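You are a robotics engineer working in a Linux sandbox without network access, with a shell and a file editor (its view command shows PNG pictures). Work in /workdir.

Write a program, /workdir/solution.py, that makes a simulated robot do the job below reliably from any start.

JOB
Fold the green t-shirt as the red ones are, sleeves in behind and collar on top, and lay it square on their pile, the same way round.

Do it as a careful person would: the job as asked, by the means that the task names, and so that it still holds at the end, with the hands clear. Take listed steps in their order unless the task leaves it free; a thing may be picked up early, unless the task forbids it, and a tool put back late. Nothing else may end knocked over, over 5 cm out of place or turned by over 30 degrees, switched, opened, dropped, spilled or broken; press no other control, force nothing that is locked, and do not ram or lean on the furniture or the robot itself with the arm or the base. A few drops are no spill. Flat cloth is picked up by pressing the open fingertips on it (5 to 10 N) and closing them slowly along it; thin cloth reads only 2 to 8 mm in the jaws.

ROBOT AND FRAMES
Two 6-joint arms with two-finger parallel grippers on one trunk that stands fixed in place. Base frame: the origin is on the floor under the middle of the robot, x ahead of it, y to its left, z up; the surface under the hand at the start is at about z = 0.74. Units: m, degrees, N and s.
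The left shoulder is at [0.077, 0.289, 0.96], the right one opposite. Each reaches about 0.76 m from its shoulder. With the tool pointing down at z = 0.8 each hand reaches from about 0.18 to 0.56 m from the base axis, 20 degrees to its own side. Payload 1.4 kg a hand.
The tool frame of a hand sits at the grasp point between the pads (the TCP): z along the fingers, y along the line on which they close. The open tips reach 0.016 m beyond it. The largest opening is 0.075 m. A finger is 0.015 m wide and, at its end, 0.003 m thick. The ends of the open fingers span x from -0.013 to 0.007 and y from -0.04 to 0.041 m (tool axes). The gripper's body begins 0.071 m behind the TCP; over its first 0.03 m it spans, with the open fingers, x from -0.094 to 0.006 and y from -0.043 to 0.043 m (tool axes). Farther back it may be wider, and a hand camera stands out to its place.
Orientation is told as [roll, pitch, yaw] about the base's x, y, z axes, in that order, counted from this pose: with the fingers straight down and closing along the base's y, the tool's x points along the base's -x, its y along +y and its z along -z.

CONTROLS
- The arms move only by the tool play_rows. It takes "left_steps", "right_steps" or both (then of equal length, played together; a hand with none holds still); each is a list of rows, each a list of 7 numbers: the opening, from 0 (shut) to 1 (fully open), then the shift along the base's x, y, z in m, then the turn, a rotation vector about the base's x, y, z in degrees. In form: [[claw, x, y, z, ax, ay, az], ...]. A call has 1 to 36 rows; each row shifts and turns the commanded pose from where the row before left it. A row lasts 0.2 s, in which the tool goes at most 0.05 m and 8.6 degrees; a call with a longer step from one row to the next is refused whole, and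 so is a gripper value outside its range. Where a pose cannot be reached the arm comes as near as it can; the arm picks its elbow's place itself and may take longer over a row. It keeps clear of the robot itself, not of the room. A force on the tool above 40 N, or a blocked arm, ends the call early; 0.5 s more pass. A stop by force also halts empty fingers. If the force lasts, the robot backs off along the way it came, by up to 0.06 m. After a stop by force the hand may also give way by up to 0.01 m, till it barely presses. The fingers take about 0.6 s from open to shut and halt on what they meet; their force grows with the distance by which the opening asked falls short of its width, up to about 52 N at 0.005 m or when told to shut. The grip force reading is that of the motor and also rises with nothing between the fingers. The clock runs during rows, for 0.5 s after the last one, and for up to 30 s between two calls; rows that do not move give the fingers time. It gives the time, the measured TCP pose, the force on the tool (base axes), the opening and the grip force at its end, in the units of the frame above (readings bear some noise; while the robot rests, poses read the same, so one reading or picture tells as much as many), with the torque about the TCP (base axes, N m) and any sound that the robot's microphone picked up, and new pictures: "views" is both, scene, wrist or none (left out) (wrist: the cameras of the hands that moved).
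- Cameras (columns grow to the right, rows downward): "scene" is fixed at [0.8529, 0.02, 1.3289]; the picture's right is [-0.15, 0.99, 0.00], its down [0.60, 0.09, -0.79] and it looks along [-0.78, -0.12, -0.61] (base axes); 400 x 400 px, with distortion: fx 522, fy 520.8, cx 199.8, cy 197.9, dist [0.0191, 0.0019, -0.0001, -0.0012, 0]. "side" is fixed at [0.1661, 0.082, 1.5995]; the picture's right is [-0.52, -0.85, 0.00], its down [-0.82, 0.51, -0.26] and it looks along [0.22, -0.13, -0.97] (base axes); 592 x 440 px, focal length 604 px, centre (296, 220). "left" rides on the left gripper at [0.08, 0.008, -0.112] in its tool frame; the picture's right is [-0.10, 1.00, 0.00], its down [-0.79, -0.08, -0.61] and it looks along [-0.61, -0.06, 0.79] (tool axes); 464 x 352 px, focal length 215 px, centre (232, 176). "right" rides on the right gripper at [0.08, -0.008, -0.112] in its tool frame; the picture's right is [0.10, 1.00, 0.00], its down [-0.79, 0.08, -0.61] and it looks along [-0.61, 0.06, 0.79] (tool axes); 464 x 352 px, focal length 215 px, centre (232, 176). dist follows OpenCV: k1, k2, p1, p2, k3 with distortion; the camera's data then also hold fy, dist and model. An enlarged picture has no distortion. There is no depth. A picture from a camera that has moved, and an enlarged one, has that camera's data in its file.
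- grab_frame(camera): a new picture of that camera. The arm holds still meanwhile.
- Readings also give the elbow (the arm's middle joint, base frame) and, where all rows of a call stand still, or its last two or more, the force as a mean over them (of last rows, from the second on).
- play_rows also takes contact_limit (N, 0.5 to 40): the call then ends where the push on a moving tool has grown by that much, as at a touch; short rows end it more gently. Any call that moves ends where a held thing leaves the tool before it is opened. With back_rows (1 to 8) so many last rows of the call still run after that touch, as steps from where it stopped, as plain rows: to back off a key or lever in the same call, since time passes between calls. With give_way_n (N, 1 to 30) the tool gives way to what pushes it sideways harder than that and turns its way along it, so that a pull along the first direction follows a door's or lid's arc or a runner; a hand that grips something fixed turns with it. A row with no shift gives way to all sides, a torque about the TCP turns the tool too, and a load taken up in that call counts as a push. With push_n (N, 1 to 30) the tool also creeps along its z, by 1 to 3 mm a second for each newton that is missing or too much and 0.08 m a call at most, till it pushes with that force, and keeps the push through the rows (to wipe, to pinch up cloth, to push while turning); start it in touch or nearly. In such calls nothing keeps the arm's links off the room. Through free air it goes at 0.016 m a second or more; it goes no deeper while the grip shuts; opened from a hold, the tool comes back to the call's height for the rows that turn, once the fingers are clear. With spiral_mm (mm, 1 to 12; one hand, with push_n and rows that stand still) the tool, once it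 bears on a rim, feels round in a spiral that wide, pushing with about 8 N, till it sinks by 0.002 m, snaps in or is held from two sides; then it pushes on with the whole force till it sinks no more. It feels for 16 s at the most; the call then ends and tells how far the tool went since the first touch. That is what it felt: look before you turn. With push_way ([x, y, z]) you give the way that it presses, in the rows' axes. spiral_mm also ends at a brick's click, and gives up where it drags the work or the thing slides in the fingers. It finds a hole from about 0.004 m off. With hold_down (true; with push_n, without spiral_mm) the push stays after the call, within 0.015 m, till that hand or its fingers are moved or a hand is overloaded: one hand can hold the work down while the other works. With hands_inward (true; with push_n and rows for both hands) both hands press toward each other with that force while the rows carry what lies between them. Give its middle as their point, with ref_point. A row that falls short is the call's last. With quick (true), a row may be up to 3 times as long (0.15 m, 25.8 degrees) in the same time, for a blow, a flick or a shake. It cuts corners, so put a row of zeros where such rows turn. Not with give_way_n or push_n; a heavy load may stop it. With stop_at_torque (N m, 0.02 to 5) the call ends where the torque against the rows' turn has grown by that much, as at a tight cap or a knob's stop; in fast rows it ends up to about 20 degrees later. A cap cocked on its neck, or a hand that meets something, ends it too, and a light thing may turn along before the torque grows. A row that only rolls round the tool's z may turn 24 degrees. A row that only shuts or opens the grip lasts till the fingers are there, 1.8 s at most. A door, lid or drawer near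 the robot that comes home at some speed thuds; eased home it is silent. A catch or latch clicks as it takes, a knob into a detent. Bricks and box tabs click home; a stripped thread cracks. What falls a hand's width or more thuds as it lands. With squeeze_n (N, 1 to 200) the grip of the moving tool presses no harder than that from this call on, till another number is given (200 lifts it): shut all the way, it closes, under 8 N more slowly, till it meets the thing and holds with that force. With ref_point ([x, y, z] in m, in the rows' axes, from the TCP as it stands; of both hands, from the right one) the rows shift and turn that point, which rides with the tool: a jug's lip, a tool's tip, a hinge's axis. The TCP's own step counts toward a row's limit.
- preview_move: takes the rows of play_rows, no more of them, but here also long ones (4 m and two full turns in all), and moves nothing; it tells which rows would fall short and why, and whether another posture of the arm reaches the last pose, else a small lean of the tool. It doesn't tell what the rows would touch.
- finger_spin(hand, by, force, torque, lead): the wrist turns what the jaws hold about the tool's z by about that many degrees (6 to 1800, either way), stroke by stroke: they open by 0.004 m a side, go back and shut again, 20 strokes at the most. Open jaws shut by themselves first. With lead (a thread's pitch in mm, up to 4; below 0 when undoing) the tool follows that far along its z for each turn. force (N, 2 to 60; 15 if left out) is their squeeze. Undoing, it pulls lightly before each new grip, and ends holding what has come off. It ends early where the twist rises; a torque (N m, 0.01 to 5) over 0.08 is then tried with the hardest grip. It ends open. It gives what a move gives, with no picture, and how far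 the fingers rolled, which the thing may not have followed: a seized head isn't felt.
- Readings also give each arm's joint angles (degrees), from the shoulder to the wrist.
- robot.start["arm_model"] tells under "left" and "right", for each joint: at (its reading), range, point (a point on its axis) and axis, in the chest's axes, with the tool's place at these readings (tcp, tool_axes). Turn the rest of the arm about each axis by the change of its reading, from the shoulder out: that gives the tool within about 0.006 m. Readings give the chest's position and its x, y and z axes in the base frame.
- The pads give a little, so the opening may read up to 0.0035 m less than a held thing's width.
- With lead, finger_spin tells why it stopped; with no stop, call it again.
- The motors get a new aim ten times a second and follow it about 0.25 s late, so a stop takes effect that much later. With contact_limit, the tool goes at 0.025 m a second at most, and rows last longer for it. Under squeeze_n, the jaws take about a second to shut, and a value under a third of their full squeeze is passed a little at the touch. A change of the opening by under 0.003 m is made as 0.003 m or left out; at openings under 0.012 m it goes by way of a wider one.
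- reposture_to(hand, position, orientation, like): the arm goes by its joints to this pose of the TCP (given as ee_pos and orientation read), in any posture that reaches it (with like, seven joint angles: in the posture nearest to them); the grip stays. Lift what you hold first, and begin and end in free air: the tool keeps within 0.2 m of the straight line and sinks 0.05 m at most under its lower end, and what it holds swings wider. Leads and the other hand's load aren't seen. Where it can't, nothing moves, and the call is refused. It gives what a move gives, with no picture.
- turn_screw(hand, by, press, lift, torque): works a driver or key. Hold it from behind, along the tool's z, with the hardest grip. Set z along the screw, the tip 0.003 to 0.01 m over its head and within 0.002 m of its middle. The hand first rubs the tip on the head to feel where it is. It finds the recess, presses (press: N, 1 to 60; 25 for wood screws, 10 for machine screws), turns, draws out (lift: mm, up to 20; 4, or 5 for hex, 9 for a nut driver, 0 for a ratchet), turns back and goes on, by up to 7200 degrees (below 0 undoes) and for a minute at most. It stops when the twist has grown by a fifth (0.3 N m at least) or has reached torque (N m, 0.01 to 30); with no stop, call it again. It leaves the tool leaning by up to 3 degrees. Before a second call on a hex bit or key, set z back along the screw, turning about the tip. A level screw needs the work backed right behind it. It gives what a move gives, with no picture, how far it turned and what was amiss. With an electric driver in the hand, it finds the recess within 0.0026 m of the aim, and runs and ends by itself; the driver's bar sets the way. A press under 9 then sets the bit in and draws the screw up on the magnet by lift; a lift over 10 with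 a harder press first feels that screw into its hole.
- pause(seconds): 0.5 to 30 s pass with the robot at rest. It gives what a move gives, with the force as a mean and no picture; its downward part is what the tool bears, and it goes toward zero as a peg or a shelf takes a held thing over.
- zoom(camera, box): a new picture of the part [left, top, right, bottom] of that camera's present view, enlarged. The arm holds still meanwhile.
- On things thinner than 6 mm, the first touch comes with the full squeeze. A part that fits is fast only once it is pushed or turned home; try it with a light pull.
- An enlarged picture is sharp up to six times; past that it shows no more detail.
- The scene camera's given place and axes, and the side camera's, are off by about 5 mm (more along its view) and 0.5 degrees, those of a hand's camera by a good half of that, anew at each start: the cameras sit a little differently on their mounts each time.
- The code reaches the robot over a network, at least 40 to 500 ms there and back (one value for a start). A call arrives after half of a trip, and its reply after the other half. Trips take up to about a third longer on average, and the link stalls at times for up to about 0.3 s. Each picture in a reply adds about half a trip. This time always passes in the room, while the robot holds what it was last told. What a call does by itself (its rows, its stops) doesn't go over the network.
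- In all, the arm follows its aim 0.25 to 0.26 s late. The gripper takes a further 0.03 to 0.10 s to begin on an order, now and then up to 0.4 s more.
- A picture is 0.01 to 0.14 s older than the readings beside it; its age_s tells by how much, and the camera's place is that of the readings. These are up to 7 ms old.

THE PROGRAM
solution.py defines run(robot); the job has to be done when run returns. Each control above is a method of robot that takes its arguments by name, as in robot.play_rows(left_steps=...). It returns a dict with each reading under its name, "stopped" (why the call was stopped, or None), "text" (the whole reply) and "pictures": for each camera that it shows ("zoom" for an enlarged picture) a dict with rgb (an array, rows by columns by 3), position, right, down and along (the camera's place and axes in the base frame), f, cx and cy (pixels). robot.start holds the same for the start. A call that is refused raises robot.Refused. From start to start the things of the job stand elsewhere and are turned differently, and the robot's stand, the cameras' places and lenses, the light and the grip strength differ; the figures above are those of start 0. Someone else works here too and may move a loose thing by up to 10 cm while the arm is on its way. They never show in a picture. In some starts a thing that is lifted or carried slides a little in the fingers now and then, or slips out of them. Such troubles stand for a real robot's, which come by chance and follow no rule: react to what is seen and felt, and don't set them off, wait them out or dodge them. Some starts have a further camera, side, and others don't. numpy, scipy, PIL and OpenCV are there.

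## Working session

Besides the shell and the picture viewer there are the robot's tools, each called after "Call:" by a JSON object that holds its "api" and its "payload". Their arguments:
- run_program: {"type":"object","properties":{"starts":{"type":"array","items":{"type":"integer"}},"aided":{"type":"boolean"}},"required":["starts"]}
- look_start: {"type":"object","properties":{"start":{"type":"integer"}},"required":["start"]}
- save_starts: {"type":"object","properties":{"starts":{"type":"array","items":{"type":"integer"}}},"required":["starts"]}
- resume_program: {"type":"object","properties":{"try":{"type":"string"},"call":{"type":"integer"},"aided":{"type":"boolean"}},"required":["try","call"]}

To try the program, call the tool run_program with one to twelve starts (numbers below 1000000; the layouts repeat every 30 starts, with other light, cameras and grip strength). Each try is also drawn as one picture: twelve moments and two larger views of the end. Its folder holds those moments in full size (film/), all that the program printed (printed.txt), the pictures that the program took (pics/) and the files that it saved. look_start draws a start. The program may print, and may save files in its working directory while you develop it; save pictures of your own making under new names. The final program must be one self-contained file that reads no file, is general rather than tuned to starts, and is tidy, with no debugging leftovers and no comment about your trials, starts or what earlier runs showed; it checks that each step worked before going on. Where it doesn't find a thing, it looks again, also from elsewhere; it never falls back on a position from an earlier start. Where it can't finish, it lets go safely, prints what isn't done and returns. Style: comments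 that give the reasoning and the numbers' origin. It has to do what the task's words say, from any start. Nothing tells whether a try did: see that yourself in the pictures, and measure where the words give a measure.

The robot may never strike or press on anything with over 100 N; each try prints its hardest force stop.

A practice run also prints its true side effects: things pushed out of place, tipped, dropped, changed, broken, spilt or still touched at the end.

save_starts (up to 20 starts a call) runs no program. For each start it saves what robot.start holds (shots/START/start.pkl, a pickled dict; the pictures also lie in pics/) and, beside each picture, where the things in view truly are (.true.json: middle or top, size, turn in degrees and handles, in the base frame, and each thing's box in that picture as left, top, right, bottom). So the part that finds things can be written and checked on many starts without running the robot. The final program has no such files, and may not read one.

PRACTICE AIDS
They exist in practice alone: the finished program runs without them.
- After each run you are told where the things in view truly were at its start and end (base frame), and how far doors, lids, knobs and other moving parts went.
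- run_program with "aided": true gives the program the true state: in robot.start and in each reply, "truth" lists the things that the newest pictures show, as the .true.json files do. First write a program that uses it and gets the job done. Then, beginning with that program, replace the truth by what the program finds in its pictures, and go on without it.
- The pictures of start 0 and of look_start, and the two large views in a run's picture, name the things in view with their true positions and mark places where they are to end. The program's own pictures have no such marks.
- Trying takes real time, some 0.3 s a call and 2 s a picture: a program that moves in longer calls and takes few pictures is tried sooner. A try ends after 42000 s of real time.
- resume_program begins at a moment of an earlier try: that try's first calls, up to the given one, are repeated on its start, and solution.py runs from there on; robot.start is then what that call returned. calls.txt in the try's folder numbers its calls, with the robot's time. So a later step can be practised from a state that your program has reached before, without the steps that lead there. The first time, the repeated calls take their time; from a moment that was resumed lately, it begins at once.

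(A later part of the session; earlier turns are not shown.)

```bash
cd /workdir; cat src/f_job.py
```

```text
# ---------------------------------------------------------------- the job

INSET = 0.021       # a corner is pinched this far inside its tip, where it is wider than the jaws
EDGE_OPENING = 0.55     # 41 mm: one finger lands beside the edge and pushes all its layers into the jaws
FOLD_LINE = 0.088   # the side folds lie this far from the middle
STRIP_WIDTH = 0.182 # between the two side folds, with their rounded edges
SLEEVE_ROOT = np.array([0.362, 0.155])      # just inside the shoulder's edge, in line with the side seam
FOLDED = np.array([0.229, 0.189])           # a folded red shirt, from its fold to its collar's tips and across
SIGNS = ((1, "+"), (-1, "-"))
UNFOLDED = "isn't folded and on the pile"
CHEST = np.array([-0.042, -0.012])          # where its print shows, from its middle
HITCH = np.array([0.012, 0.02])             # the folded shirt is drawn this far inside a corner of its fold
# Arcs for folding: the way gone and the height, as shares of the whole way. A side comes
# down early and is drawn flat; the collar's end stays up, or it would drag the rest along.
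FLAP_ARC = [(0.07, 0.2), (0.2, 0.34), (0.38, 0.4), (0.58, 0.32), (0.76, 0.16), (0.9, 0.04), (1, 0)]
HALF_ARC = [((1 - math.cos(a)) / 2, 0.225 * math.sin(a)) for a in np.radians([30, 60, 90, 120, 150, 180])]


class Lane(Box):
    """The ground for a lay. The held edge ends at `centre`, with the cloth toward `yaw` from it.
    The cloth hangs `drop` from the hands, the right one `lead` ahead of the left along the cloth."""

    def __init__(self, centre, yaw, drop, lead=0):
        super().__init__(centre, yaw, (0, 0))
        self.drop, self.lead, self.run = drop, lead, drop + 0.06

    def stations(self, points, span):
        """From the points up to the top, and from there down, for hands `span` apart."""
        start, across = (points["left"] + points["right"]) / 2, points["left"] - points["right"]
        turn = wrap(self.yaw + 90 - heading(across))
        peak, high = self.world([self.run, 0]), self.drop + 0.035
        width = math.sqrt(max(span**2 - self.lead**2, 0.01))
        up, down = {}, {}
        for hand, side in SIDE.items():
            def station(centre, z, share, width, slope):
                along, rise = way(slope)
                ahead = -side * self.lead / 2 * share * at(-along * way(self.yaw), rise)
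                point = at(centre + side * width / 2 * way(self.yaw + 90 - turn * (1 - share)), TABLE + z) + ahead
                return point, turn * share, UPRIGHT
            up[hand] = [(at(points[hand], TABLE + 0.06), 0, UPRIGHT),
                        station(start + 0.25 * (peak - start), 0.17, 0.4, min(norm(across), width), 90),
                        station(start + 0.65 * (peak - start), 0.1 + 0.55 * high, 0.85, width - 0.03, 90),
                        station(peak, high, 1, width + 0.015, 90)]
            down[hand] = [station(self.world([self.run * (1 - gone), 0]), 0.009 + (high - 0.009) * left, 1, width + more, slope)
                          for gone, left, more, slope in ((0.05, 0.88, 0.012, 90), (0.25, 0.66, 0.012, 75), (0.5, 0.42, 0.012, 55),
                                                          (0.75, 0.2, 0.008, 35), (0.9, 0.06, 0.003, 15), (1, 0, -0.002, 0))]
        return up, down

    def shorten(self, rig, points, span):
        """Takes as much off the run as the arms are too short for."""
        while self.run > 0.2 and any(rig.reach(hand, up[-1][0], self.yaw) is None for wide in (span, span + 0.06)
                                     for hand, up in self.stations(points, wide)[0].items()):
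            self.run -= 0.01
        self.run -= 0.01 * (self.run < self.drop + 0.06)


def axle_for(hitch):
    """Cloth drawn by one point follows as a trailer does: there is a point beyond its
    middle that only ever moves toward the hitch. For a flat load their distances from
    the middle multiply to the square of the load's mean radius, here 78 mm."""
    middle = np.array([0.012, 0])      # the sleeves lie toward the collar
    return middle - unit(hitch - middle) * 0.078**2 / norm(hitch - middle)


def trailed(box, hitch, pull):
    """Where a Box comes to lie when its hitch is drawn straight on by `pull`."""
    rod = hitch - axle_for(hitch)
    off = math.radians(wrap(box.yaw + heading(rod) - heading(pull)))
    yaw = box.yaw + math.degrees(2 * math.atan(math.tan(off / 2) * math.exp(-norm(pull) / norm(rod))) - off)
    return Box(box.world(hitch) + pull - turned(hitch, yaw), yaw, box.size)


class Job(Bench):
    def __init__(self, robot):
        super().__init__(robot)
        self.history = []       # the steps done so far
        self.undone = UNFOLDED  # what is still wrong with the shirt, or None

    def lay_out(self):
        """Chooses the ground for the work: before the robot, but clear of the pile and the table's end."""
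        self.look_round()
        corners = self.table.corners()
        self.front, self.end = corners[:, 0].min(), corners[:, 1].max()
        self.middle = float(np.clip(0, self.pile.centre[1] + 0.46, self.end - 0.26))
        self.field = Box((0.47, self.middle), 0, (0.5, 0.52))
        self.bare_pile = self.pile      # as it was last seen without the green shirt
        self.history.append("start")

    def corner_grip(self, tip, yaw=None, stray=90, opening=OPENING):
        """A grip just inside a corner. After a miss the jaws go wider and close another way."""
        inward, _ = self.top.inward(tip)
        yaw = (heading(inward) if yaw is None else yaw) + (0, 45, -45, 90)[self.misses % 4]
        xy = tip + (INSET + 0.003 * min(self.misses, 2)) * inward
        return Grip(xy, yaw, stray, self.ground(xy), min(0.65, opening + 0.1 * self.misses))

    def ground(self, xy):
        return PILE_TOP if self.pile.depth(xy) > -0.02 else TABLE

    def lay(self, spots, points, span, lane):
        """Lifts the held cloth, draws it taut and lays it toward the robot, so that the table drags it flat."""
        rig = self.rig
        up, down = lane.stations(points, span)
        self.carry(spots, up, 0.3)
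        for _ in range(6):
            told, got = (norm(rig.tip("left", q["left"]) - rig.tip("right", q["right"]))
                         for q in (rig.aim, {hand: rig.posture(hand) for hand in HANDS}))
            trace("stretch", round(told, 3), round(got, 3), [float(rig.width(h)) for h in HANDS])
            span += 0.03
            wider = {hand: way[-1:] for hand, way in lane.stations(points, span)[0].items()}
            if told - got > 0.02 or not all(rig.holds(hand) and self.route(spots[hand], wider[hand])[0] is not None for hand in HANDS):
                break
            self.carry(spots, wider, 0.15)
        taut = lane.stations(points, got)[1]
        if all(q is not None for hand in HANDS for q in self.route(spots[hand], taut[hand])):
            down = taut
        self.carry(spots, down, 0.24)
        self.let_go(spots, down, -0.012 * way(lane.yaw))

    def plan_lay(self, grips, span, lanes):
        points = {hand: grip.xy for hand, grip in grips.items()}
        for lane in lanes:
            lane.shorten(self.rig, points, span)
            up, down = lane.stations(points, span)
            spots = self.plan(grips, {hand: up[hand] + down[hand] for hand in HANDS})
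            if spots:
                return spots, lane
        trace("no plan", points)
        return None, None

    def pinch_and_lay(self, grips, span, lanes):
        spots, lane = self.plan_lay(grips, span, lanes)
        if spots:
            trace("lane", lane.centre, lane.yaw, round(lane.run, 2))
            self.pinch(spots)
            self.lay(spots, {hand: grip.xy for hand, grip in grips.items()}, span, lane)
        return bool(spots)

    def tips(self, lie):
        """Places to hang the shirt from, best first. A sleeve is best of all."""
        top, last = self.top, self.last()
        reach = norm(top.rim - top.grid.xy[top.shirt].mean(0))
        tips = top.rim[[k for k in np.argsort(-reach) if reach[k] >= np.roll(reach, 8 - k)[:17].max()]]
        if last in ("half", "pile", "nudge") and top.printed.any():
            # By its fold, where the print is, the shirt would stay folded.
            tips = tips[np.argsort(-norm(tips - top.grid.xy[top.printed].mean(0)))]
        elif last != "start":
            # The near tips were held last and would give the same lay again; the far ones hung lowest.
            tips = tips[np.argsort(-tips[:, 0])]
        sleeves = [lie.sleeve_tip(side) for side, sign in SIGNS if lie.merit > 0.5 and lie.shows("sleeve" + sign, "shoulder" + sign) > 0.5]
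        if last == "strip":
            sleeves = [top.rim.mean(0) + [0, -0.1]]     # they lie on top, halfway to the collar
        tips = [tip for tip in sleeves if tip is not None] + list(tips)
        return np.roll(tips, -(self.repeats("spread") // 2 + self.misses // 2), axis=0)

    def spread(self, tips):
        """Hangs the shirt from a tip, trails it out on the table, takes what hung lowest and lays it down by both.
        Below a sleeve hangs the other sleeve or the opposite hem corner, and both lay the shirt open."""
        rig = self.rig
        choices = [(hand, tip) for some in (tips[:3], tips[3:]) for hand in HANDS[::-1] for tip in some]
        for hand, tip in choices:
            grip = self.corner_grip(tip)
            high, end = self.field.world(np.array([[0.05, -0.11], [-0.17, 0.27]]) * [1, SIDE[hand]])
            up = [(point, 0, UPRIGHT) for point in (at(grip.xy, grip.z + 0.08), at((grip.xy + high) / 2, TABLE + 0.3), at(high, TABLE + 0.53))]
            down = [(at(high + (end - high) * gone, TABLE + z), 0, UPRIGHT) for gone, z in ((0.1, 0.42), (0.25, 0.3), (0.5, 0.21), (0.75, 0.15), (1, 0.1))]
            spots = self.plan({hand: grip}, {hand: up + down})
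            if spots:
                break
        else:
            raise Trouble("the shirt lies out of reach")
        other, along = OTHER[hand], unit(end - high)
        self.pinch(spots)
        self.carry(spots, {hand: up}, 0.35)
        self.carry(spots, {hand: down}, 0.3)
        for self.misses in range(3):
            top = self.look(area(Box(end - 0.31 * along, heading(along), (0.38, 0.26))), [other], tag="trail", whole=False)
            if not rig.holds(hand) or not len(top.rim):
                raise Trouble("the shirt has slipped out")
            low = top.rim[(norm(top.rim - end) * ((top.rim - end) @ along < 0)).argmax()]
            grip, span = self.corner_grip(low), norm(low - end)
            points = {hand: end, other: grip.xy}
            lane = Lane((max(0.27, self.front), self.middle), 0, 0.33)
            lane.shorten(rig, points, span)
            second = self.plan({other: grip}, {other: lane.stations(points, span)[0][other][:1]})
            if not second:
                break
            try:
                self.pinch(second)
            except Miss as miss:
                trace("MISS", miss)
                continue
            self.lay({**spots, **second}, points, span, lane)
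            return True
        raise Trouble("the shirt's other end can't be taken")

    def side_lanes(self):
        return [Lane((max(0.27, self.front) + more, self.middle), 0, 0.42, 0.06) for more in (0, 0.025)]

    def lay_by_side(self, lie):
        """Lays the shirt across, with its collar to the right, by the hem corner and the sleeve of one side.
        The sleeve's tip may leave a pleat across the chest, and is far to reach; its root is the other choice."""
        found = []
        for side, sign in SIGNS:
            place = SLEEVE_ROOT * [1, side]
            fit = lie.near(place)
            # A lay by the hem that had too short a run leaves a pleat, so that each end needs its own fit.
            upper = fit if self.last() == "hem" and fit.share > 0.55 else lie
            hem, tip = lie.hem_corner(side), upper.sleeve_tip(side)
            if hem is None or tip is None or lie.shows("side" + sign) < 0.2:
                continue
            # With the collar to the right, side 1 is the far one; brought near, it turns the shirt over.
            face_up = (lie.print_shows() > 0.001) != (side > 0)
            if upper.shows("sleeve" + sign) + upper.shows("shoulder" + sign, "neck" + sign) > 0.45 and 0.24 < norm(hem - tip) < 0.42:
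                bad = max(self.top.inward(hem)[1], self.top.inward(tip)[1]) - face_up
                found.append((bad, hem, self.corner_grip(tip), 0.325))
                if fit.share > 0.6:
                    root = Grip(fit.world(place), fit.yaw + 90 + 28 * side, 45, opening=EDGE_OPENING)
                    found.append((bad + 0.3 * (-1)**self.repeats("side"), hem, root, 0.335))
        for bad, hem, grip, span in sorted(found, key=lambda option: option[0]):
            trace("side", round(bad, 2), hem, grip.xy, span)
            grips = {"left": self.corner_grip(hem, heading(grip.xy - hem), opening=EDGE_OPENING), "right": grip}
            if self.pinch_and_lay(grips, span, self.side_lanes()):
                return True
        return False

    def hem_lanes(self):
        """The left hand takes the right hem corner next, and can't get at it to the right of y = -0.1.
        Where the table ends too soon for that, the shirt is laid aslant."""
        y = min(0.07, self.end - 0.15)
        yaw = float(np.clip((self.end - y - 0.22) * 220, -16, -7))
        x = max(0.28, self.front + 0.03) - 0.15 * way(yaw)[1]
        return [Lane((x + more, y), yaw, 0.42) for more in (0, 0.025)]

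    def lay_by_hem(self, lie):
        corners = [lie.hem_corner(side) for side in (1, -1)]
        if any(p is None for p in corners) or lie.shows("hem+", "hem-") + lie.shows("side+", "side-") < 0.7:
            return False
        # With side 1 in the left hand, the shirt comes down with the same face up.
        pairs = (corners, corners[::-1]) if lie.print_shows() > 0.001 else (corners[::-1], corners)
        along = heading(corners[0] - corners[1])
        return any(self.pinch_and_lay({hand: self.corner_grip(corner, along, opening=EDGE_OPENING) for hand, corner in zip(HANDS, pair)},
                                      0.27, self.hem_lanes()) for pair in pairs if pair[0][1] > pair[1][1] - 0.1)

    def turn_over(self, lie):
        """Turns the face-up shirt over by one of its fold lines, so that the side beyond falls on its back."""
        places = {"left": np.array([0.016, FOLD_LINE + 0.022]), "right": np.array([0.382, FOLD_LINE])}
        if abs(wrap(lie.yaw + 90)) > 35 or lie.print_shows() < 0.001:
            return False
        fits = {hand: lie.near(place) for hand, place in places.items()}
        points = {hand: fits[hand].world(place) for hand, place in places.items()}
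        span = norm(points["left"] - points["right"])
        trace("turn_over?", round(lie.print_shows(), 4), [round(float(f.share), 2) for f in fits.values()], round(span, 3), points)
        if min(fit.share for fit in fits.values()) < 0.78 or span < 0.27:
            return False
< truncated lines 256-351 >
...rips = {hand: Grip(strip.world(corner), strip.yaw + 90 - 90 * SIDE[hand], 15, opening=0.45, tilt=tilt) for hand, corner in zip(HANDS, pair)}
            # The hands can't turn over with the cloth, which so runs on ahead of them in a bend that takes up 9 cm.
            ends = {hand: at(strip.world(corner * [-1, 1] + [0.09, 0]), TABLE + 0.045) for hand, corner in zip(HANDS, pair)}
            if self.fold(grips, ends, HALF_ARC, {}, {}):
                return True
        return False

    def bundle(self):
        """The shirt folded in half, as a Box from the fold to the collar's tips, whose yaw points to the collar;
        None if it isn't. Where it has been lost on the way, the print tells that yaw: it lies toward the fold."""
        top = self.top
        printed = top.grid.xy[top.printed]
        if len(printed) * top.grid.step**2 < 0.002:
            return None
        box = self.outline_box(self.pile.yaw if top.z > PILE_TOP else 90 if self.last() == "half" else
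                               heading(top.grid.xy[top.shirt].mean(0) - printed.mean(0)))
        if box is None or not (0.16 < box.size[0] < 0.26 and 0.15 < box.size[1] < 0.23):
            return None
        tips = np.percentile(box.local(top.rim)[:, 0], 98) - box.size[0] / 2
        return Box(box.world([tips / 2, 0]), wrap(box.yaw), box.size + [tips, 0])

    def look_at_pile(self):
        """Finds the pile anew. Under the green shirt only a shift of it shows, as red beyond its edges.
        A small one is the upper shirt's alone, and then the green one belongs midway between the two."""
        views = self.views_of(area(Box(self.pile.centre, self.pile.yaw, self.pile.size + 0.08)), ["right"])
        grid = Grid(self.pile.centre, 0.28, 0.002)
        top = TopView(views, grid, PILE_FACE, 2.5)
        if (self.pile.depth(grid.xy[top.shirt]) > -0.02).mean() < 0.05 if top.area else True:
            self.pile = self.bare_pile = find_pile(views, grid, PILE_FACE) or self.pile
        else:
            bare = self.bare_pile
            red = bare.local(grid.xy[cv2.morphologyEx((top.red & ~top.shirt).astype(np.uint8), cv2.MORPH_OPEN, disc(2)) > 0])
            if len(red) > 200:
                low, high = np.percentile(red, [1, 99], axis=0)
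                shift = (high - bare.size / 2 - 0.004).clip(0) + (low + bare.size / 2 + 0.004).clip(None, 0)
                shift -= np.clip(shift / 2, -0.01, 0.01)
                if norm(shift) > norm(bare.local(self.pile.centre)):
                    self.pile = Box(bare.world(shift), bare.yaw, bare.size)
        trace("pile", vars(self.pile), views=views, outline=self.pile.corners(), z=PILE_FACE)
        self.rig.block = self.pile, PILE_TOP
        return views

    def tow_path(self, bundle, hitch, straight):
        """Places and turns of the hitch that bring the folded shirt square onto the pile, the last part `straight`."""
        axle = axle_for(hitch)
        rod = norm(hitch - axle)
        first, last = way(bundle.yaw + heading(hitch - axle)), way(self.pile.yaw + heading(hitch - axle))
        end = self.pile.world(axle - [0.01, 0.004])    # the hand trails its aim, and the cloth stretches
        a, b, t = bundle.world(axle), end - straight * last, np.linspace(0, 1, 80)[:, None]
        curves = []
        for ahead, behind in itertools.product((0.03, 0.06, 0.1, 0.15, 0.2, 0.3, 0.4), repeat=2):
            p, q = a + ahead * first, b - behind * last
            track = (1 - t)**3 * a + 3 * t * (1 - t) * ((1 - t) * p + t * q) + t**3 * b
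            facing = unit((1 - t)**2 * (p - a) + 2 * t * (1 - t) * (q - p) + t * t * (b - q))
            steer = math.degrees(math.atan(rod * (norm(np.diff(facing, axis=0)) / norm(np.diff(track, axis=0))).max()))
            places = np.vstack([track + rod * facing, end + rod * last])
            # A gentle curve is best, unless it leads more than 0.66 m from the shoulder, where the hand lies flat.
            curves.append((steer + 400 * max(0, norm(places - SHOULDER["right"][:2]).max() - 0.66), places, facing))
        effort, places, facing = min(curves, key=lambda curve: curve[0])
        turns = [wrap(heading(v) - heading(first)) for v in (*facing, last)]
        gone = np.r_[0, np.cumsum(norm(np.diff(places, axis=0)))]
        stops = np.linspace(0, gone[-1], max(4, math.ceil(gone[-1] / 0.03)) + 1)
        trace("tow", round(straight, 2), round(effort), round(gone[-1], 2), norm(places - SHOULDER["right"][:2]).max().round(2))
        return np.array([np.interp(stops, gone, x) for x in places.T]).T, np.interp(stops, gone, turns), effort

    def hitch_grip(self, bundle, hitch):
        """A grip across the fold. With one finger beyond it, both halves come into the jaws; held by
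        its top alone, the shirt would shear."""
        xy = bundle.world(hitch - 0.003 * min(self.misses, 2) * unit(hitch))
        return Grip(xy, bundle.yaw + 90, 15 + 15 * min(self.misses, 2), self.ground(xy) + 0.003, 0.6, strict=0.2)

    def onto_pile(self, bundle):
        """Tows the folded shirt by a corner of its fold over the table and up onto the pile.
        Hung from one hand it would fall into a tent, and the other hand doesn't reach that far."""
        hitch = HITCH - bundle.size / 2
        grip = self.hitch_grip(bundle, hitch)
        for straight in (0.12, 0.08, 0.04, 0):
            places, turns, effort = self.tow_path(bundle, hitch, straight)
            to_go = np.r_[np.cumsum(norm(np.diff(places, axis=0))[::-1])[::-1], 0]
            # Drawn low over the pile's edge, the cloth would take the pile along; the last stretch flattens it again.
            # Far out the hand lies so flat that it has to go higher too, for its camera's sake.
            heights = np.maximum.reduce([np.interp(to_go, [0, 0.03, 0.12, 0.2, 0.3, 0.4], [0.014, 0.02, 0.06, 0.06, 0.03, -0.017]) + PILE_TOP,
                                         np.interp(-self.pile.depth(places), [0.02, 0.12], [PILE_TOP + 0.042, TABLE]) * (to_go > 0.15),
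                                         np.interp(norm(places - SHOULDER["right"][:2]), [0.63, 0.72], [TABLE, TABLE + 0.07])])
            heights[0] = grip.z + 0.012
            stations = {"right": [(at(xy, z), turn, UPRIGHT) for xy, z, turn in zip(places, heights, turns)]}
            spots = effort < 64 + 20 * (straight < 0.02) and self.plan({"right": grip}, stations)
            if spots:
                break
        else:
            trace("no plan", grip.xy)
            return False
        self.pinch(spots)
        self.carry(spots, stations, 0.12)
        snap(self.rig, "tow", ("side", "right"))
        self.let_go(spots, stations, 0.015 * way(self.pile.yaw + heading(hitch)))
        return True

    def askew(self, bundle):
        """How far each corner of the folded shirt is from its place on the pile, along the pile's edges."""
        return self.pile.local(bundle.corners()) - Box((0, 0), 0, bundle.size).corners()

    def nudge(self, bundle):
        """Draws a corner of the fold a little way, if that sets the shirt squarer on the pile. Cloth can't be
        pushed, so the pull has to lead away from its middle. At the open end only the top would come along."""
        options = []
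        for side in (-1, 1):
            hitch = (bundle.size / 2 - HITCH) * [-1, side]
            pulls = [pull for pull in area(Box((0, 0), 0, (0.09, 0.09)), 0.0041) if pull @ way(bundle.yaw + heading(hitch)) > 0.2 * norm(pull)]
            misfits = [np.sqrt((self.askew(trailed(bundle, hitch, pull))**2).mean()) + 0.02 * norm(pull) for pull in pulls]
            options.append((min(misfits), hitch, pulls[np.argmin(misfits)]))
        for misfit, hitch, pull in sorted(options, key=lambda option: option[0]):
            if misfit > 0.75 * np.sqrt((self.askew(bundle)**2).mean()) or self.pile.depth(bundle.world(hitch)) < -0.005:
                continue
            grip, after = self.hitch_grip(bundle, hitch), trailed(bundle, hitch, pull)
            # The cloth stretches by some 5 mm before it slides.
            high = max(0.016, norm(pull) * 0.8)
            stations = {"right": [(at(grip.xy + gone * (pull + 0.005 * unit(pull)), PILE_TOP + z), gone * wrap(after.yaw - bundle.yaw), UPRIGHT)
                                  for gone, z in ((0, 0.008), (0.2, high), (0.7, high), (1, 0.013))]}
            spots = self.plan({"right": grip}, stations)
            if spots:
                trace("nudge", hitch, pull, "expect", self.pile.local(after.centre), round(wrap(after.yaw - self.pile.yaw), 1))
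                self.pinch(spots)
                self.carry(spots, stations, 0.06)
                self.let_go(spots, stations, 0.01 * unit(pull))
                return True
        return False

    def fault(self, bundle):
        """What keeps the shirt on the pile from being neat, or None. The task allows 25 mm
        in size and place and 15 mm of sticking out; some of that is kept for errors of sight."""
        top = self.top
        chest = bundle.local(top.grid.xy[top.printed]).mean(0)
        creases = top.creases(Box(bundle.world([-0.03, 0]), bundle.yaw, bundle.size - [0.06, 0]))     # short of the collar's own edge
        trace("lies", self.pile.local(bundle.centre), round(wrap(bundle.yaw - self.pile.yaw), 1), bundle.size, "askew", np.abs(self.askew(bundle)).max().round(3),
              "out", -bundle.depth(top.rim).min().round(3), "fill", (top.area / bundle.size.prod()).round(2), "chest", chest, "creases", round(creases * 1e4, 1))
        checks = {"isn't of the pile's size": (np.abs(bundle.size - FOLDED) > 0.023).any(),
                  "isn't square on the pile": np.abs(self.pile.local(bundle.corners()) - Box((0, 0), 0, FOLDED).corners()).max() > 0.024,
                  "sticks out": bundle.depth(top.rim).min() < -0.014 or top.area < 0.88 * bundle.size.prod(),
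                  "has its collar out of place": (np.abs(chest - CHEST) > [0.026, 0.015]).any(),
                  "isn't smooth": creases > 0.00018}
        return next((text for text, found in checks.items() if found), None)

    def last(self):
        return self.history[-1]

    def repeats(self, name):
        """How often in a row that step has been the last."""
        return len(list(itertools.takewhile(name.__eq__, reversed(self.history))))

    def attempt(self, name, step, *things):
        """Tries a step. It is noted unless it has left the shirt as it was: if it doesn't apply or misses the cloth."""
        done = True
        try:
            done = step(*things)
        except Miss:
            done = False
            self.misses += 1
            raise
        finally:
            if done:
                self.history.append(name)
                self.misses = 0
        return done

    def survey(self):
        """Looks at the shirt where the last step has left it, and at the height of its edges there."""
        last = self.last()
        if last in ("pile", "nudge"):
            views = self.look_at_pile()
            self.top = top = TopView(views, self.grid, PILE_TOP + 0.013)
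            trace("after_" + last, views=views, outline=top.outline, z=top.z, lines=[self.pile.corners()[[0, 1, 2, 3, 0]]])
            if top.area > 0.02 and self.pile.depth(top.rim.mean(0)) > 0 and len(top.unseen()) < 5:
                return top
        near = max(0.275, self.front + 0.025)
        ground, z = {"start": (Box(self.top.outline.mean(0), 0, (0.3, 0.3)), 0.003),
                     "over": (Box((near + 0.16, self.middle), 0, (0.42, 0.5)), 0.003),
                     "strip": (Box((near + 0.1, self.middle), 0, (0.3, 0.5)), 0.007),
                     "half": (Box((near + 0.1, self.middle + 0.1), 0, (0.3, 0.32)), 0.015),
                     "pile": (self.field, 0.015)}.get(last, (self.field, 0.003))
        return self.look(area(ground), z=TABLE + z, tag="after_" + last)

    def advance(self, patient):
        """Looks at the shirt and does the next step; returns whether the job is over.
        As long as it is `patient`, it begins again with a shirt that hasn't come out neat."""
        if not self.history:
            self.lay_out()
        last, before, top = self.last(), self.pile, self.survey()
        if not len(top.rim):
            raise Trouble("the shirt is nowhere to be seen")
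        keen = self.misses < 4
        bundle = self.bundle() if last in ("half", "pile", "nudge") else None
        if bundle and top.z > PILE_TOP:
            self.undone = self.fault(bundle)
            trace("fault", self.undone)
            amiss = np.abs(self.askew(bundle)).max() > (0.008 if self.undone else 0.014)
            # A pile that has come along with the shirt would only go on doing so.
            steady = last == "pile" or norm(self.pile.centre - before.centre) < 0.012
            if amiss and keen and steady and self.repeats("nudge") < 3 and self.attempt("nudge", self.nudge, bundle):
                return False
            if not (self.undone and patient):
                return True
        elif bundle and keen:
            self.look_at_pile()
            if self.attempt("pile", self.onto_pile, bundle):
                return False
        self.undone = UNFOLDED
        strip = self.outline_box(-90) if last == "strip" and keen else None
        if strip and strip.size[0] > 0.38 and 0.155 < strip.size[1] < 0.21 and (top.creases(strip) < 0.0009 or not patient):
            if self.attempt("half", self.fold_in_half, strip):
                return False
        lie = find_lies(top)[0]
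        trace("lie", round(lie.merit, 2), round(lie.yaw), round(top.area, 3))
        steps = [("strip", self.fold_far_side)] * (last in ("over", "strip"))
        steps += [("over", self.turn_over)]
        # A step that has been repeated without laying the shirt out gives way to the next.
        steps += [("side", self.lay_by_side)] * (self.repeats("side") < 3 + int(lie.merit > 0.8))
        steps += [("hem", self.lay_by_hem)] * (self.repeats("hem") < 2)
        if not (keen and lie.merit > 0.35 and top.area > 0.05 and any(self.attempt(name, step, lie) for name, step in steps)):
            self.attempt("spread", self.spread, self.tips(lie))
        return False


def run(robot):
    """Folding takes eight steps if all goes well. Up to the 30th a poor result is
    begun again, which leaves 15 to bring the last attempt onto the pile."""
    job, troubles = Job(robot), []
    for step in range(45):
        if overdue(job): break  # DEV
        try:
            if job.advance(patient=step < 30):
                break
            troubles = []
        except Miss as miss:
            trace("MISS", miss)
            continue
        except (Trouble, robot.Refused) as trouble:
            trace("TROUBLE", trouble)
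            troubles.append(trouble)
            job.stand_back()
            if len(troubles) == 4:
                break
    trace("END", job.undone)
    if job.undone:
        print(f"Not done: the green shirt {job.undone}.", *(f"In the end, {trouble}." for trouble in troubles[-1:]))
```

```bash
cd /workdir; sed -n 254,353p src/f_job.py
```

```text
        if min(fit.share for fit in fits.values()) < 0.78 or span < 0.27:
            return False
        # The hem is open. One finger goes down beside it, so that front and back are both pushed into
        # the jaws, where they read 3 mm or more; the front alone reads 2 mm.
        grips = {"left": Grip(points["left"], fits["left"].yaw + 90, 15, opening=EDGE_OPENING, least=0.0026 if self.misses < 2 else 0.001),
                 "right": Grip(points["right"], fits["right"].yaw, 90)}
        return self.pinch_and_lay(grips, 0.345, [Lane((max(0.275, self.front + 0.025) + more, self.middle), 0, 0.33) for more in (0, 0.025)])

    def fold(self, grips, ends, arc, leans, turns):
        """Carries the pinched edge over an arc to `ends` and lets it go there. The arc is given as pairs of the
        way gone and the height, both as shares of the whole way. Meanwhile the hands turn, and their tips swing back."""
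        chords = {hand: ends[hand][:2] - grip.xy for hand, grip in grips.items()}
        travel = unit(sum(chords.values()))

        def arcs(starts):
            return {hand: [(at(starts[hand].xy + chord * gone, TABLE + (ends[hand][2] - TABLE) * min(1, 0.4 + 2 * gone) + norm(chord) * high),
                            turns.get(hand, 0) * min(1, gone * 1.2),
                            grips[hand].tilt * way(grips[hand].yaw) - travel * leans.get(hand, 0) * max(0, gone * 1.5 - 0.5))
                           for gone, high in arc]
                    for hand, chord in chords.items()}
        spots = self.plan(grips, arcs(grips))
        if not spots:
            trace("no plan", {h: g.xy for h, g in grips.items()})
            return False
        self.pinch(spots)
        stations = arcs(spots)
        if any(q is None for hand, spot in spots.items() for q in self.route(spot, stations[hand])):
            stations = arcs(grips)
        self.carry(spots, stations, 0.14)
        trace("folded", {h: (self.rig.tip(h), ends[h], float(self.rig.width(h))) for h in spots})
        snap(self.rig, "fold", ("scene", "side") + HANDS)
        self.let_go(spots, stations, 0.03 * travel)
        return True

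    def near_fold(self, lie):
        """The line of the first fold, as a Box with its origin at the hem; None if it isn't there or isn't straight."""
        rim = lie.local(self.top.rim)
        near = rim[(turned(self.top.normals, -lie.yaw)[:, 1] < -0.9) & (rim[:, 0] > 0.04) & (rim[:, 0] < 0.37) & (rim[:, 1] < 0)]
        if len(near) < 40 or abs(wrap(lie.yaw + 90)) > 30:
            return None
        slope, offset = np.polyfit(*near.T, 1)
        rough = np.std(near[:, 1] - offset - slope * near[:, 0])
        trace("near fold", round(offset, 3), round(offset + 0.4 * slope, 3), "rough", round(rough, 4), "print", round(lie.print_shows(), 4))
        if rough > 0.005 or max(abs(offset + FOLD_LINE), abs(offset + 0.4 * slope + FOLD_LINE)) > 0.03:
            return None
        return Box(lie.world([0, offset]), lie.yaw + math.degrees(math.atan(slope)), (0, 0))

    def fold_far_side(self, lie):
        """Folds the far side and its sleeve onto the back, square to the near fold. Each is held by an edge, and
        the hand turns as that edge has to: the sleeve would otherwise go on pointing away, and end doubled back."""
        edge, tip = self.near_fold(lie), lie.sleeve_tip(1)
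        if edge is None or tip is None:
            return False
        inset = 0.016 + 0.003 * min(self.misses, 2)
        hem = Grip(lie.near(HEM_CORNER).world(HEM_CORNER + [0.02, -inset]), lie.yaw, 45, opening=EDGE_OPENING)
        sleeve = Box(tip, lie.near(SLEEVE_TIP).yaw, (0, 0))
        cuff, shoulder = unit(CUFF - SLEEVE_TIP), unit(SHOULDER_SEAM - SLEEVE_TIP)
        for along, inward in ((cuff, shoulder), (shoulder, cuff)):
            yaw = sleeve.yaw + heading(along)
            grips = {"left": hem, "right": Grip(sleeve.world(0.018 * along + (inset - 0.003) * inward), yaw, 15, opening=EDGE_OPENING, strict=0)}
            ends = {}
            for hand, slack, height in (("left", 0.005, 0.015), ("right", 0.012, 0.025)):
                # Each ends at its mirror image in the fold, a little short so as not to drag the shirt, and taut along it.
                u, v = edge.local(grips[hand].xy)
                ends[hand] = at(edge.world([u - 0.004 * SIDE[hand], 2 * STRIP_WIDTH - v + slack]), TABLE + height)
            trace("sleeve", along is cuff, round(wrap(yaw, 180)), round(2 * wrap(edge.yaw - yaw, 180)))
            if self.fold(grips, ends, FLAP_ARC, {"left": 40}, {"right": 2 * wrap(edge.yaw - yaw, 180)}):
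                return True
        return False

    def outline_box(self, yaw):
        """The rectangle that the folded shirt fills, turned about `yaw`; None if it has no four sides."""
        top = self.top
        off = wrap(np.degrees(np.arctan2(top.normals[:, 1], top.normals[:, 0])) - yaw, 90)
        box = Box(top.rim.mean(0), yaw + off[(np.abs(off[:, None] - off) < 8).sum(1).argmax()], (0, 0))
        for _ in range(4):
            rim, out = box.local(top.rim), turned(top.normals, -box.yaw)
            sides = [rim[out @ way(90 * k) > 0.9] for k in range(4)]
            if min(map(len, sides)) < 8:
                return None
            ahead, left, behind, right = (np.median(side[:, k % 2]) for k, side in enumerate(sides))
            # The turn that fits all four sides best.
            along, beside = np.vstack([turned(side - side.mean(0), -90 * k - 90) for k, side in enumerate(sides)]).T
            box = Box(box.world([(ahead + behind) / 2, (left + right) / 2]), box.yaw + math.degrees(along @ beside / (along @ along)),
                      (ahead - behind, left - right))
        trace("box", box.centre, round(box.yaw, 1), box.size, "out", round(-box.depth(top.rim).min(), 3), "in", round(box.depth(top.rim).max(), 3), "creases", round(top.creases(box) * 1e4, 1))
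        return box

    def fold_in_half(self, strip):
        """Folds the collar's end over to the hem by its two corners. They are only 15 cm
        apart, so each hand leans toward its own side and the two pass each other."""
        rim = strip.local(self.top.rim)
        end = rim[np.abs(rim[:, 0] - strip.size[0] / 2 + 0.05) < 0.02, 1]
        apart = max(0.14, np.ptp(end) - 0.026 - 0.008 * min(self.misses, 2))
        corners = [np.array([rim[np.abs(rim[:, 1] - v + 0.004 * np.sign(v)) < 0.006, 0].max(initial=0) - 0.011, v])
                   for v in (end.min() + end.max()) / 2 + np.array([-apart, apart]) / 2]
        for pair, tilt in itertools.product((corners, corners[::-1]), (30, 36)):
            grips = {hand: Grip(strip.world(corner), strip.yaw + 90 - 90 * SIDE[hand], 15, opening=0.45, tilt=tilt) for hand, corner in zip(HANDS, pair)}
            # The hands can't turn over with the cloth, which so runs on ahead of them in a bend that takes up 9 cm.
            ends = {hand: at(strip.world(corner * [-1, 1] + [0.09, 0]), TABLE + 0.045) for hand, corner in zip(HANDS, pair)}
```

```bash
cd /workdir; cat src/e_work.py
```

```text
# ---------------------------------------------------------------- the work place

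# Postures for the first look round: high, low and far, with the wrist turned
# each way, so that every joint's offset shows. They keep within 0.47 m of the
# robot's middle, since walls aren't known yet, and the hands 0.25 m apart.
LOOK_ROUND = np.array([
    [22, 10, 89, 79, 90, 6], [18, 24, 80, 70, 90, 30], [4, 10, 70, 85, 70, 100], [4, 30, 60, 86, 90, 110],
    [-10, 25, 70, 80, 65, 90], [-22, 8, 88, 82, 90, 35], [0, -11, 91, 80, 90, 0], [8, 40, 56, 60, 90, 0],
    [15, 22, 94, 60, 100, -35], [20, 10, 70, 85, 110, -70], [10, 20, 65, 85, 120, -90], [10, 30, 60, 86, 90, -110],
    [-15, 23, 76, 72, 90, -40], [20, 5, 88, 84, 90, 20]], float)
PRESS = 7           # N on the cloth, the middle of what the task names
HOVER = 0.08        # the fingertips travel this high, clear of a heap
OPENING = 0.4       # 30 mm, which gathers a small fold and not a bunch
UPRIGHT = (0, 0)
PILE_TOP = TABLE + 0.042
PILE_FACE = TABLE + 0.032    # the height at which the upper shirt is widest


class Outlooks:
    """The postures from which a hand can look at the table, to choose from."""

    def __init__(self, rig, hand, sample):
        self.rig, self.hand, shapes = rig, hand, []
        for out, z in itertools.product((0.2, 0.28, 0.36, 0.44, 0.52), (0.92, 0.99, 1.06, 1.13)):
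            q = rig.reach(hand, at(SHOULDER[hand] + [out, 0, 0], z), 0)
            wrists = [(90, 0), (90, 45), (90, -45), (90, 90), (90, -90), (65, 90), (115, -90), (45, 90), (135, -90)]
            shapes += [np.r_[0, q[1:4], wrist] for wrist in wrists if q is not None]
        p0, R0 = forward(hand, sample.q)
        poses = [forward(hand, q) for q in shapes]
        C = np.array([p + R @ R0.T @ (sample.C - p0) for p, R in poses]) - SHOULDER[hand]
        R = np.array([R @ R0.T @ sample.R for _, R in poses])
        swings = np.arange(-70, 71, 10)
        self.q = np.vstack([np.add(shapes, [swing, 0, 0, 0, 0, 0]) for swing in swings])
        self.C = np.vstack([C @ rz(-SIDE[hand] * swing).T for swing in swings]) + SHOULDER[hand]
        self.R = np.vstack([rz(-SIDE[hand] * swing) @ R for swing in swings])
        self.K = sample.K
        self.free = cv2.erode(cv2.fillPoly(np.ones_like(sample.free), [View.GRIPPER], 0), disc(14), borderValue=0)

    def best(self, xy, have, other):
        """The posture that adds most to how well the points are seen, and how well that is."""
        sight = np.c_[xy, np.full(len(xy), TABLE)] - self.C[:, None]
        h = sight @ self.R @ self.K.T
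        u, v = np.moveaxis((h[..., :2] / np.maximum(h[..., 2:], 0.01)).astype(int), -1, 0)
        well = self.free[v.clip(0, len(self.free) - 1), u.clip(0, self.free.shape[1] - 1)] * (h[..., 2] > 0)
        well = np.maximum(have, well * (0.5 + 0.5 / (1 + 2 * (sight[..., :2]**2).sum(2) / sight[..., 2]**2)))
        travel = np.abs(self.q - self.rig.aim[self.hand]).max(1)
        for k in np.argsort(travel / 3000 - well.mean(1)):
            if self.rig.allowed(self.hand, self.q[k]) and gap({self.hand: self.q[k], OTHER[self.hand]: other}) > 0.1:
                return self.q[k], well[k]
        raise Trouble("no place to look from")


class Bench:
    """The robot at its table: looking, pinching and carrying."""

    def __init__(self, robot):
        self.rig = Rig(robot)
        self.misses = 0     # pinches in a row that have failed

    def look_round(self):
        """Calibrates the arms and finds the table, the pile and the shirt."""
        rig = self.rig
        rig.reset(dict.fromkeys(HANDS, LOOK_ROUND[0]))
        views = []
        for q in LOOK_ROUND:
            rig.move({hand: [q] for hand in HANDS}, 0.45, dict.fromkeys(HANDS, OPENING), rest=1)
            views += [rig.view(hand) for hand in HANDS]
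        count = rig.calibrate(views + [rig.view(name) for name in ("scene", "side") if name in rig.robot.start["pictures"]])
        self.size_up(views)
        # The look round keeps close to the robot, and may miss the table's end beyond the pile.
        self.outlooks = {hand: Outlooks(rig, hand, next(v for v in views if v.camera == hand)) for hand in HANDS}
        beyond = Box(self.pile.centre, 0, (0.45, 0.55)) if self.pile else Box(self.table.centre, self.table.yaw, self.table.size + 0.3)
        views += self.views_of(area(beyond, 0.08), HANDS)
        self.size_up(views)
        if self.pile is None:
            raise Trouble("the pile of red shirts is nowhere to be seen")
        corners = self.table.corners()
        low, high = np.maximum(corners.min(0) - 0.1, (-0.1, -0.95)), np.minimum(corners.max(0) + 0.1, (0.95, 0.8))
        self.grid = Grid((low + high) / 2, (high - low) / 2, 0.003)
        self.top = TopView(views, self.grid, slant=1)
        trace("room", count, rig.shift, vars(self.table), vars(self.pile), views=views, x=rig.calibration.x, table=self.table, pile=self.pile)
        self.touch_table(HANDS)

    def size_up(self, views):
        rig = self.rig
        self.table = find_table(views)
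        self.pile = find_pile(views, Grid((0.5, 0), (0.6, 1), 0.004), PILE_FACE)
        rig.block, rig.walls = self.pile and (self.pile, PILE_TOP), []
        # A wall may stand at any side of the table but those which the robot reaches over.
        for k in range(4):
            normal = way(self.table.yaw + 90 * k)
            point = self.table.centre - normal * self.table.size[k % 2] / 2
            if min((SHOULDER[hand][:2] - point) @ normal for hand in HANDS) > 0.2:
                rig.walls.append((point, normal))

    def touch_table(self, hands):
        """Pictures leave the fingertips' height some millimetres in doubt; a touch settles it."""
        rig, spots = self.rig, {}
        xy = self.grid.xy[::8, ::8].reshape(-1, 2).astype(float)
        room = np.minimum(self.table.depth(xy), -self.pile.depth(xy))
        room = np.minimum(room, norm(xy - self.top.outline.mean(0)) - 0.17)
        for hand in hands:
            merit = np.minimum(room, 0.12) - 0.3 * norm(xy - SHOULDER[hand][:2] - [0.33, -0.08 * SIDE[hand]])
            for k in np.argsort(-merit)[:40:4]:
                found = self.plan({hand: Grip(xy[k], heading(xy[k] - SHOULDER[hand][:2]), 30)}, {hand: [(at(xy[k], TABLE + HOVER), 0, UPRIGHT)]})
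                if found and room[k] > 0.03:
                    spots.update(found)
                    break
        if len(spots) == 2 and gap({hand: spot.above(0) for hand, spot in spots.items()}) < 0.06:
            for hand in hands:
                self.touch_table([hand])
        elif spots:
            rig.travel({**self.idle(), **{hand: spot.above(HOVER) for hand, spot in spots.items()}})
            rig.move({hand: [spot.above(0.025)] for hand, spot in spots.items()})
            rig.move({hand: [spot.above(-0.018)] for hand, spot in spots.items()}, 0.025, rest=1)
            for hand, spot in spots.items():
                miss = rig.tip(hand)[2] - rig.tip(hand, spot.above(0))[2]
                trace("touch", hand, spot.xy, spot.tilt, miss)
                rig.shift[hand][2] -= np.clip(miss, -0.015, 0.015)
            rig.move({hand: [spot.above(HOVER)] for hand, spot in spots.items()}, 0.35)

    def views_of(self, xy, hands):
        """Pictures from where the points xy are seen best."""
        rig, views, well = self.rig, [], np.zeros(len(xy))
        for _ in range(3):
            postures = dict(rig.aim, **{hand: PARKED for hand in hands})
            for hand in sorted(hands, key=lambda hand: norm(xy.mean(0) - SHOULDER[hand][:2])):
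                postures[hand], well = self.outlooks[hand].best(xy, well, postures[OTHER[hand]])
            rig.travel({hand: postures[hand] for hand in hands}, dict.fromkeys(hands, OPENING), rest=1)
            views += [rig.view(hand) for hand in hands]
            if (well > 0).mean() > 0.95:
                break
        return views

    def look(self, xy, hands=HANDS, z=TABLE + 0.003, tag="look", whole=True):
        """A top view of the shirt, which is expected about the points xy.
        With `whole`, the hands go on to where its outline leaves their pictures."""
        views = self.views_of(xy, hands)
        top = TopView(views, self.grid, z)
        if whole and top.area < 0.005:
            views += self.views_of(area(self.table, 0.12), HANDS)
            top = TopView(views, self.grid, z)
        if whole and len(top.unseen()) > 4:
            views += self.views_of(np.vstack([top.unseen()[::3], top.rim[::12]]), HANDS)
            top = TopView(views, self.grid, z)
        trace(tag, len(views), round(top.area, 4), views=views, outline=top.outline, z=z, tips={h: self.rig.tip(h) for h in HANDS})
        self.top = top
        return top

    def spots(self, hand, grip):
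        """The ways in which a hand can stand for a grip, best first. The tilt is across the
        closing line, so that both tips lie on the cloth; beyond 40 degrees the camera would too."""
        out, found = heading(grip.xy - SHOULDER[hand][:2]), []
        for turn, half in itertools.product(np.linspace(-grip.stray, grip.stray, 2 * math.ceil(grip.stray / 15) + 1), (-180, 0, 180)):
            yaw = out + wrap(grip.yaw + turn - out, 180) + half
            if abs(yaw - out) > grip.wrist or grip.tilt and abs(wrap(yaw - grip.yaw)) > 90:
                continue
            tilt, _ = self.rig.least_tilt(hand, at(grip.xy, grip.z + 0.02), lambda tilt: stance(yaw, tilt * way(yaw)), grip.tilt, 40)
            if tilt is not None:
                spot = Spot(self.rig, hand, grip, yaw, tilt + 2 * (tilt > grip.tilt), abs(turn) + tilt)
                found += [spot] * spot.possible()
        return sorted(found, key=lambda spot: spot.cost)

    def route(self, spot, stations):
        """Postures for stations, each a point, a turn since the pinch and a lean."""
        return [self.rig.reach(spot.hand, point, spot.yaw + turn, lean) for point, turn, lean in stations]

    def idle(self):
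        """Where each arm waits while the other works: swung aside, unless it holds something."""
        rig = self.rig
        return {hand: rig.aim[hand] if rig.holds(hand) else
                next((q for q in (PARKED - [swing, 0, 0, 0, 0, 0] for swing in (35, 20)) if rig.allowed(hand, q)), PARKED) for hand in HANDS}

    def plan(self, grips, stations):
        """Spots for the grips from which the hands can go through their stations, or None."""
        options = []
        for hand, grip in grips.items():
            if self.table.depth(grip.xy) < 0.012:
                return None
            options.append([])
            for spot in self.spots(hand, grip)[:14]:
                route = self.route(spot, stations[hand])
                if any(q is None for q in route):
                    continue
                point, turn, _ = stations[hand][-1]
                twist = max(0, abs(spot.yaw + turn - heading(point - SHOULDER[hand])) - WRIST_TURN)
                options[-1].append((spot.cost + grip.strict * twist, spot, [spot.above(HOVER), spot.above(0), *route]))
        for choice in sorted(itertools.product(*options), key=lambda choice: sum(cost for cost, _, _ in choice))[:80]:
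            routes = {spot.hand: route for _, spot, route in choice}
            over = {**self.idle(), **{hand: route[0] for hand, route in routes.items()}}
            if gap(over) > CLEAR and self.rig.keep_clear(routes, over):
                return {spot.hand: spot for _, spot, _ in choice}
        return None

    def hover(self, spots):
        """Goes over the spots and moves them to where the hands' own cameras now show the cloth."""
        rig = self.rig
        rig.travel({**self.idle(), **{hand: spot.above(HOVER) for hand, spot in spots.items()}},
                   {hand: spot.grip.opening for hand, spot in spots.items()}, rest=1)
        views = {hand: rig.view(hand) for hand in spots}
        drifts = {hand: self.top.drift(views[hand], spot.xy) for hand, spot in spots.items()}
        trace("hover", drifts, {h: rig.lag(h) for h in spots}, views=list(views.values()), marks=[s.xy for s in spots.values()], outline=self.top.outline)
        for hand, (shift, differs) in drifts.items():
            # In free air the arms end within 6 mm of their aim; far more would make the way down a blow.
            if norm(rig.lag(hand)) > 0.016:
                raise Trouble("a hand doesn't get over the cloth")
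            # From so close by, the edges of a thick fold or a heap seem some centimetres out of
            # place. If a second look from above found the cloth there again, that is the reason.
            thick, unlike = self.top.z > TABLE + 0.01, max(norm(shift) / 0.025, differs / 0.12)
            if unlike > 1 + 0.6 * thick + self.misses:
                raise Miss("the cloth isn't where it was seen")
            if unlike < 1 and not thick:
                spots[hand] = spots[hand].moved(shift)

    def pinch(self, spots):
        """Presses the open fingertips on the cloth and closes them slowly along it."""
        rig, rows = self.rig, {}
        self.hover(spots)
        for hand, spot in spots.items():
            # The last steps are short, since a touch at more than 3 cm/s is a knock.
            rows[hand] = [spot.above(height) for height in (0.05, 0.028, 0.015, 0.007, 0.002, -0.002)]
            push = strain(hand, rows[hand][-1], [0, 0, -PRESS])
            rows[hand] += [rows[hand][-1] + share * push for share in [0.2, 0.5, *np.linspace(0.75, 1.1, 7)]]
        closing = np.r_[[1] * 9, 0.75, 0.5, 0.25, 0, 0, 0]
        rig.play(rows, {hand: closing * spot.grip.opening for hand, spot in spots.items()})
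        trace("pinched", {h: (rig.tip(h), s.xy, round(s.yaw), float(s.tilt), float(rig.width(h))) for h, s in spots.items()})
        # Over 15 mm is more than all the shirt's layers, so that something else is in the jaws.
        if not all(spot.grip.least <= rig.width(hand) < 0.015 for hand, spot in spots.items()):
            rig.play({hand: [spot.above(height) for height in (0, 0, 0.002, 0.006, 0.02, 0.05, HOVER)] for hand, spot in spots.items()},
                     {hand: spot.grip.opening for hand, spot in spots.items()})
            raise Miss("the fingers missed the cloth")

    def carry(self, spots, stations, speed):
        self.rig.move({hand: self.route(spot, stations[hand]) for hand, spot in spots.items()}, speed)

    def let_go(self, spots, stations, away=(0, 0)):
        """Opens at the last station, then draws the fingers off by `away` and up."""
        rows = {}
        for hand, spot in spots.items():
            point, turn, lean = stations[hand][-1]
            steps = ((0, 0.001), (0, 0.002), (0.15, 0.004), (0.6, 0.012), (1, 0.035), (1, 0.07), (1, 0.11))
            rows[hand] = [self.rig.aim[hand]]
            for share, rise in steps:
                # The drawing off is given up where it would take the hand out of its room.
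                fits = [q for q in self.route(spot, [(point + at(np.multiply(away, share * k), rise), turn, lean) for k in (1, 0)])
                        if q is not None and np.abs(q - rows[hand][-1]).max() < 22]
                rows[hand].append(fits[0] if fits else rows[hand][-1])
        count = next((n for n in (7, 6) if self.rig.keep_clear({hand: route[1:n + 1] for hand, route in rows.items()})), 5)
        self.rig.play({hand: route[1:count + 1] for hand, route in rows.items()}, {hand: spot.grip.opening for hand, spot in spots.items()})

    def stand_back(self):
        """Sets down whatever is held and parks both arms, however they were left.
        A move that is refused doesn't keep the others from being made."""
        rig = self.rig
        drops = {hand: min(0, TABLE + 0.09 - rig.tip(hand)[2]) for hand in HANDS if rig.holds(hand)}
        with suppress(rig.robot.Refused):
            if drops:
                rig.shove(drops)
        with suppress(rig.robot.Refused):
            rig.shove(dict.fromkeys(HANDS, 0.005), 0.6)
            rig.shove({hand: max(0, TABLE + 0.16 - rig.tip(hand)[2]) for hand in HANDS})
        for hand in sorted(HANDS, key=lambda hand: -rig.tip(hand)[2]):
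            with suppress(rig.robot.Refused):
                rig.reset({hand: PARKED})


class Grip:
    """A place to pinch, with the fingers closing across `yaw` or up to `stray` off that.
    `strict` says how bad it is if the wrist can't turn all the way with the cloth."""

    def __init__(self, xy, yaw, stray=90, z=TABLE, opening=OPENING, strict=0.5, tilt=0, least=0.001):
        self.xy, self.yaw, self.stray, self.z, self.opening, self.strict, self.tilt = xy, yaw, stray, z, opening, strict, tilt
        self.least = least
        self.wrist = 180 if tilt else WRIST_TURN + 5


class Spot:
    """A grip with the hand's stance over it."""

    def __init__(self, rig, hand, grip, yaw, tilt, cost):
        self.rig, self.hand, self.grip, self.xy, self.yaw, self.tilt, self.cost = rig, hand, grip, grip.xy, yaw, tilt, cost

    def above(self, height):
        """The posture with the tips' lower corner (10 mm off their middle) so high above the point."""
        p = at(self.xy, self.grip.z + height + 0.01 * math.sin(math.radians(self.tilt)))
        most = self.tilt if height <= 0.02 else self.tilt + 12
        return self.rig.least_tilt(self.hand, p, lambda tilt: stance(self.yaw, tilt * way(self.yaw)), self.tilt, most)[1]

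    def possible(self):
        return all(self.above(height) is not None for height in (0, -0.02, 0.02, 0.028, 0.05, HOVER))

    def moved(self, shift):
        """This spot shifted, as far as the arm can follow."""
        for share, more in itertools.product((1, 0.5), (0, 5)):
            spot = Spot(self.rig, self.hand, self.grip, self.yaw, self.tilt + more, self.cost)
            spot.xy = self.xy + share * shift
            if spot.possible():
                return spot
        return self
```

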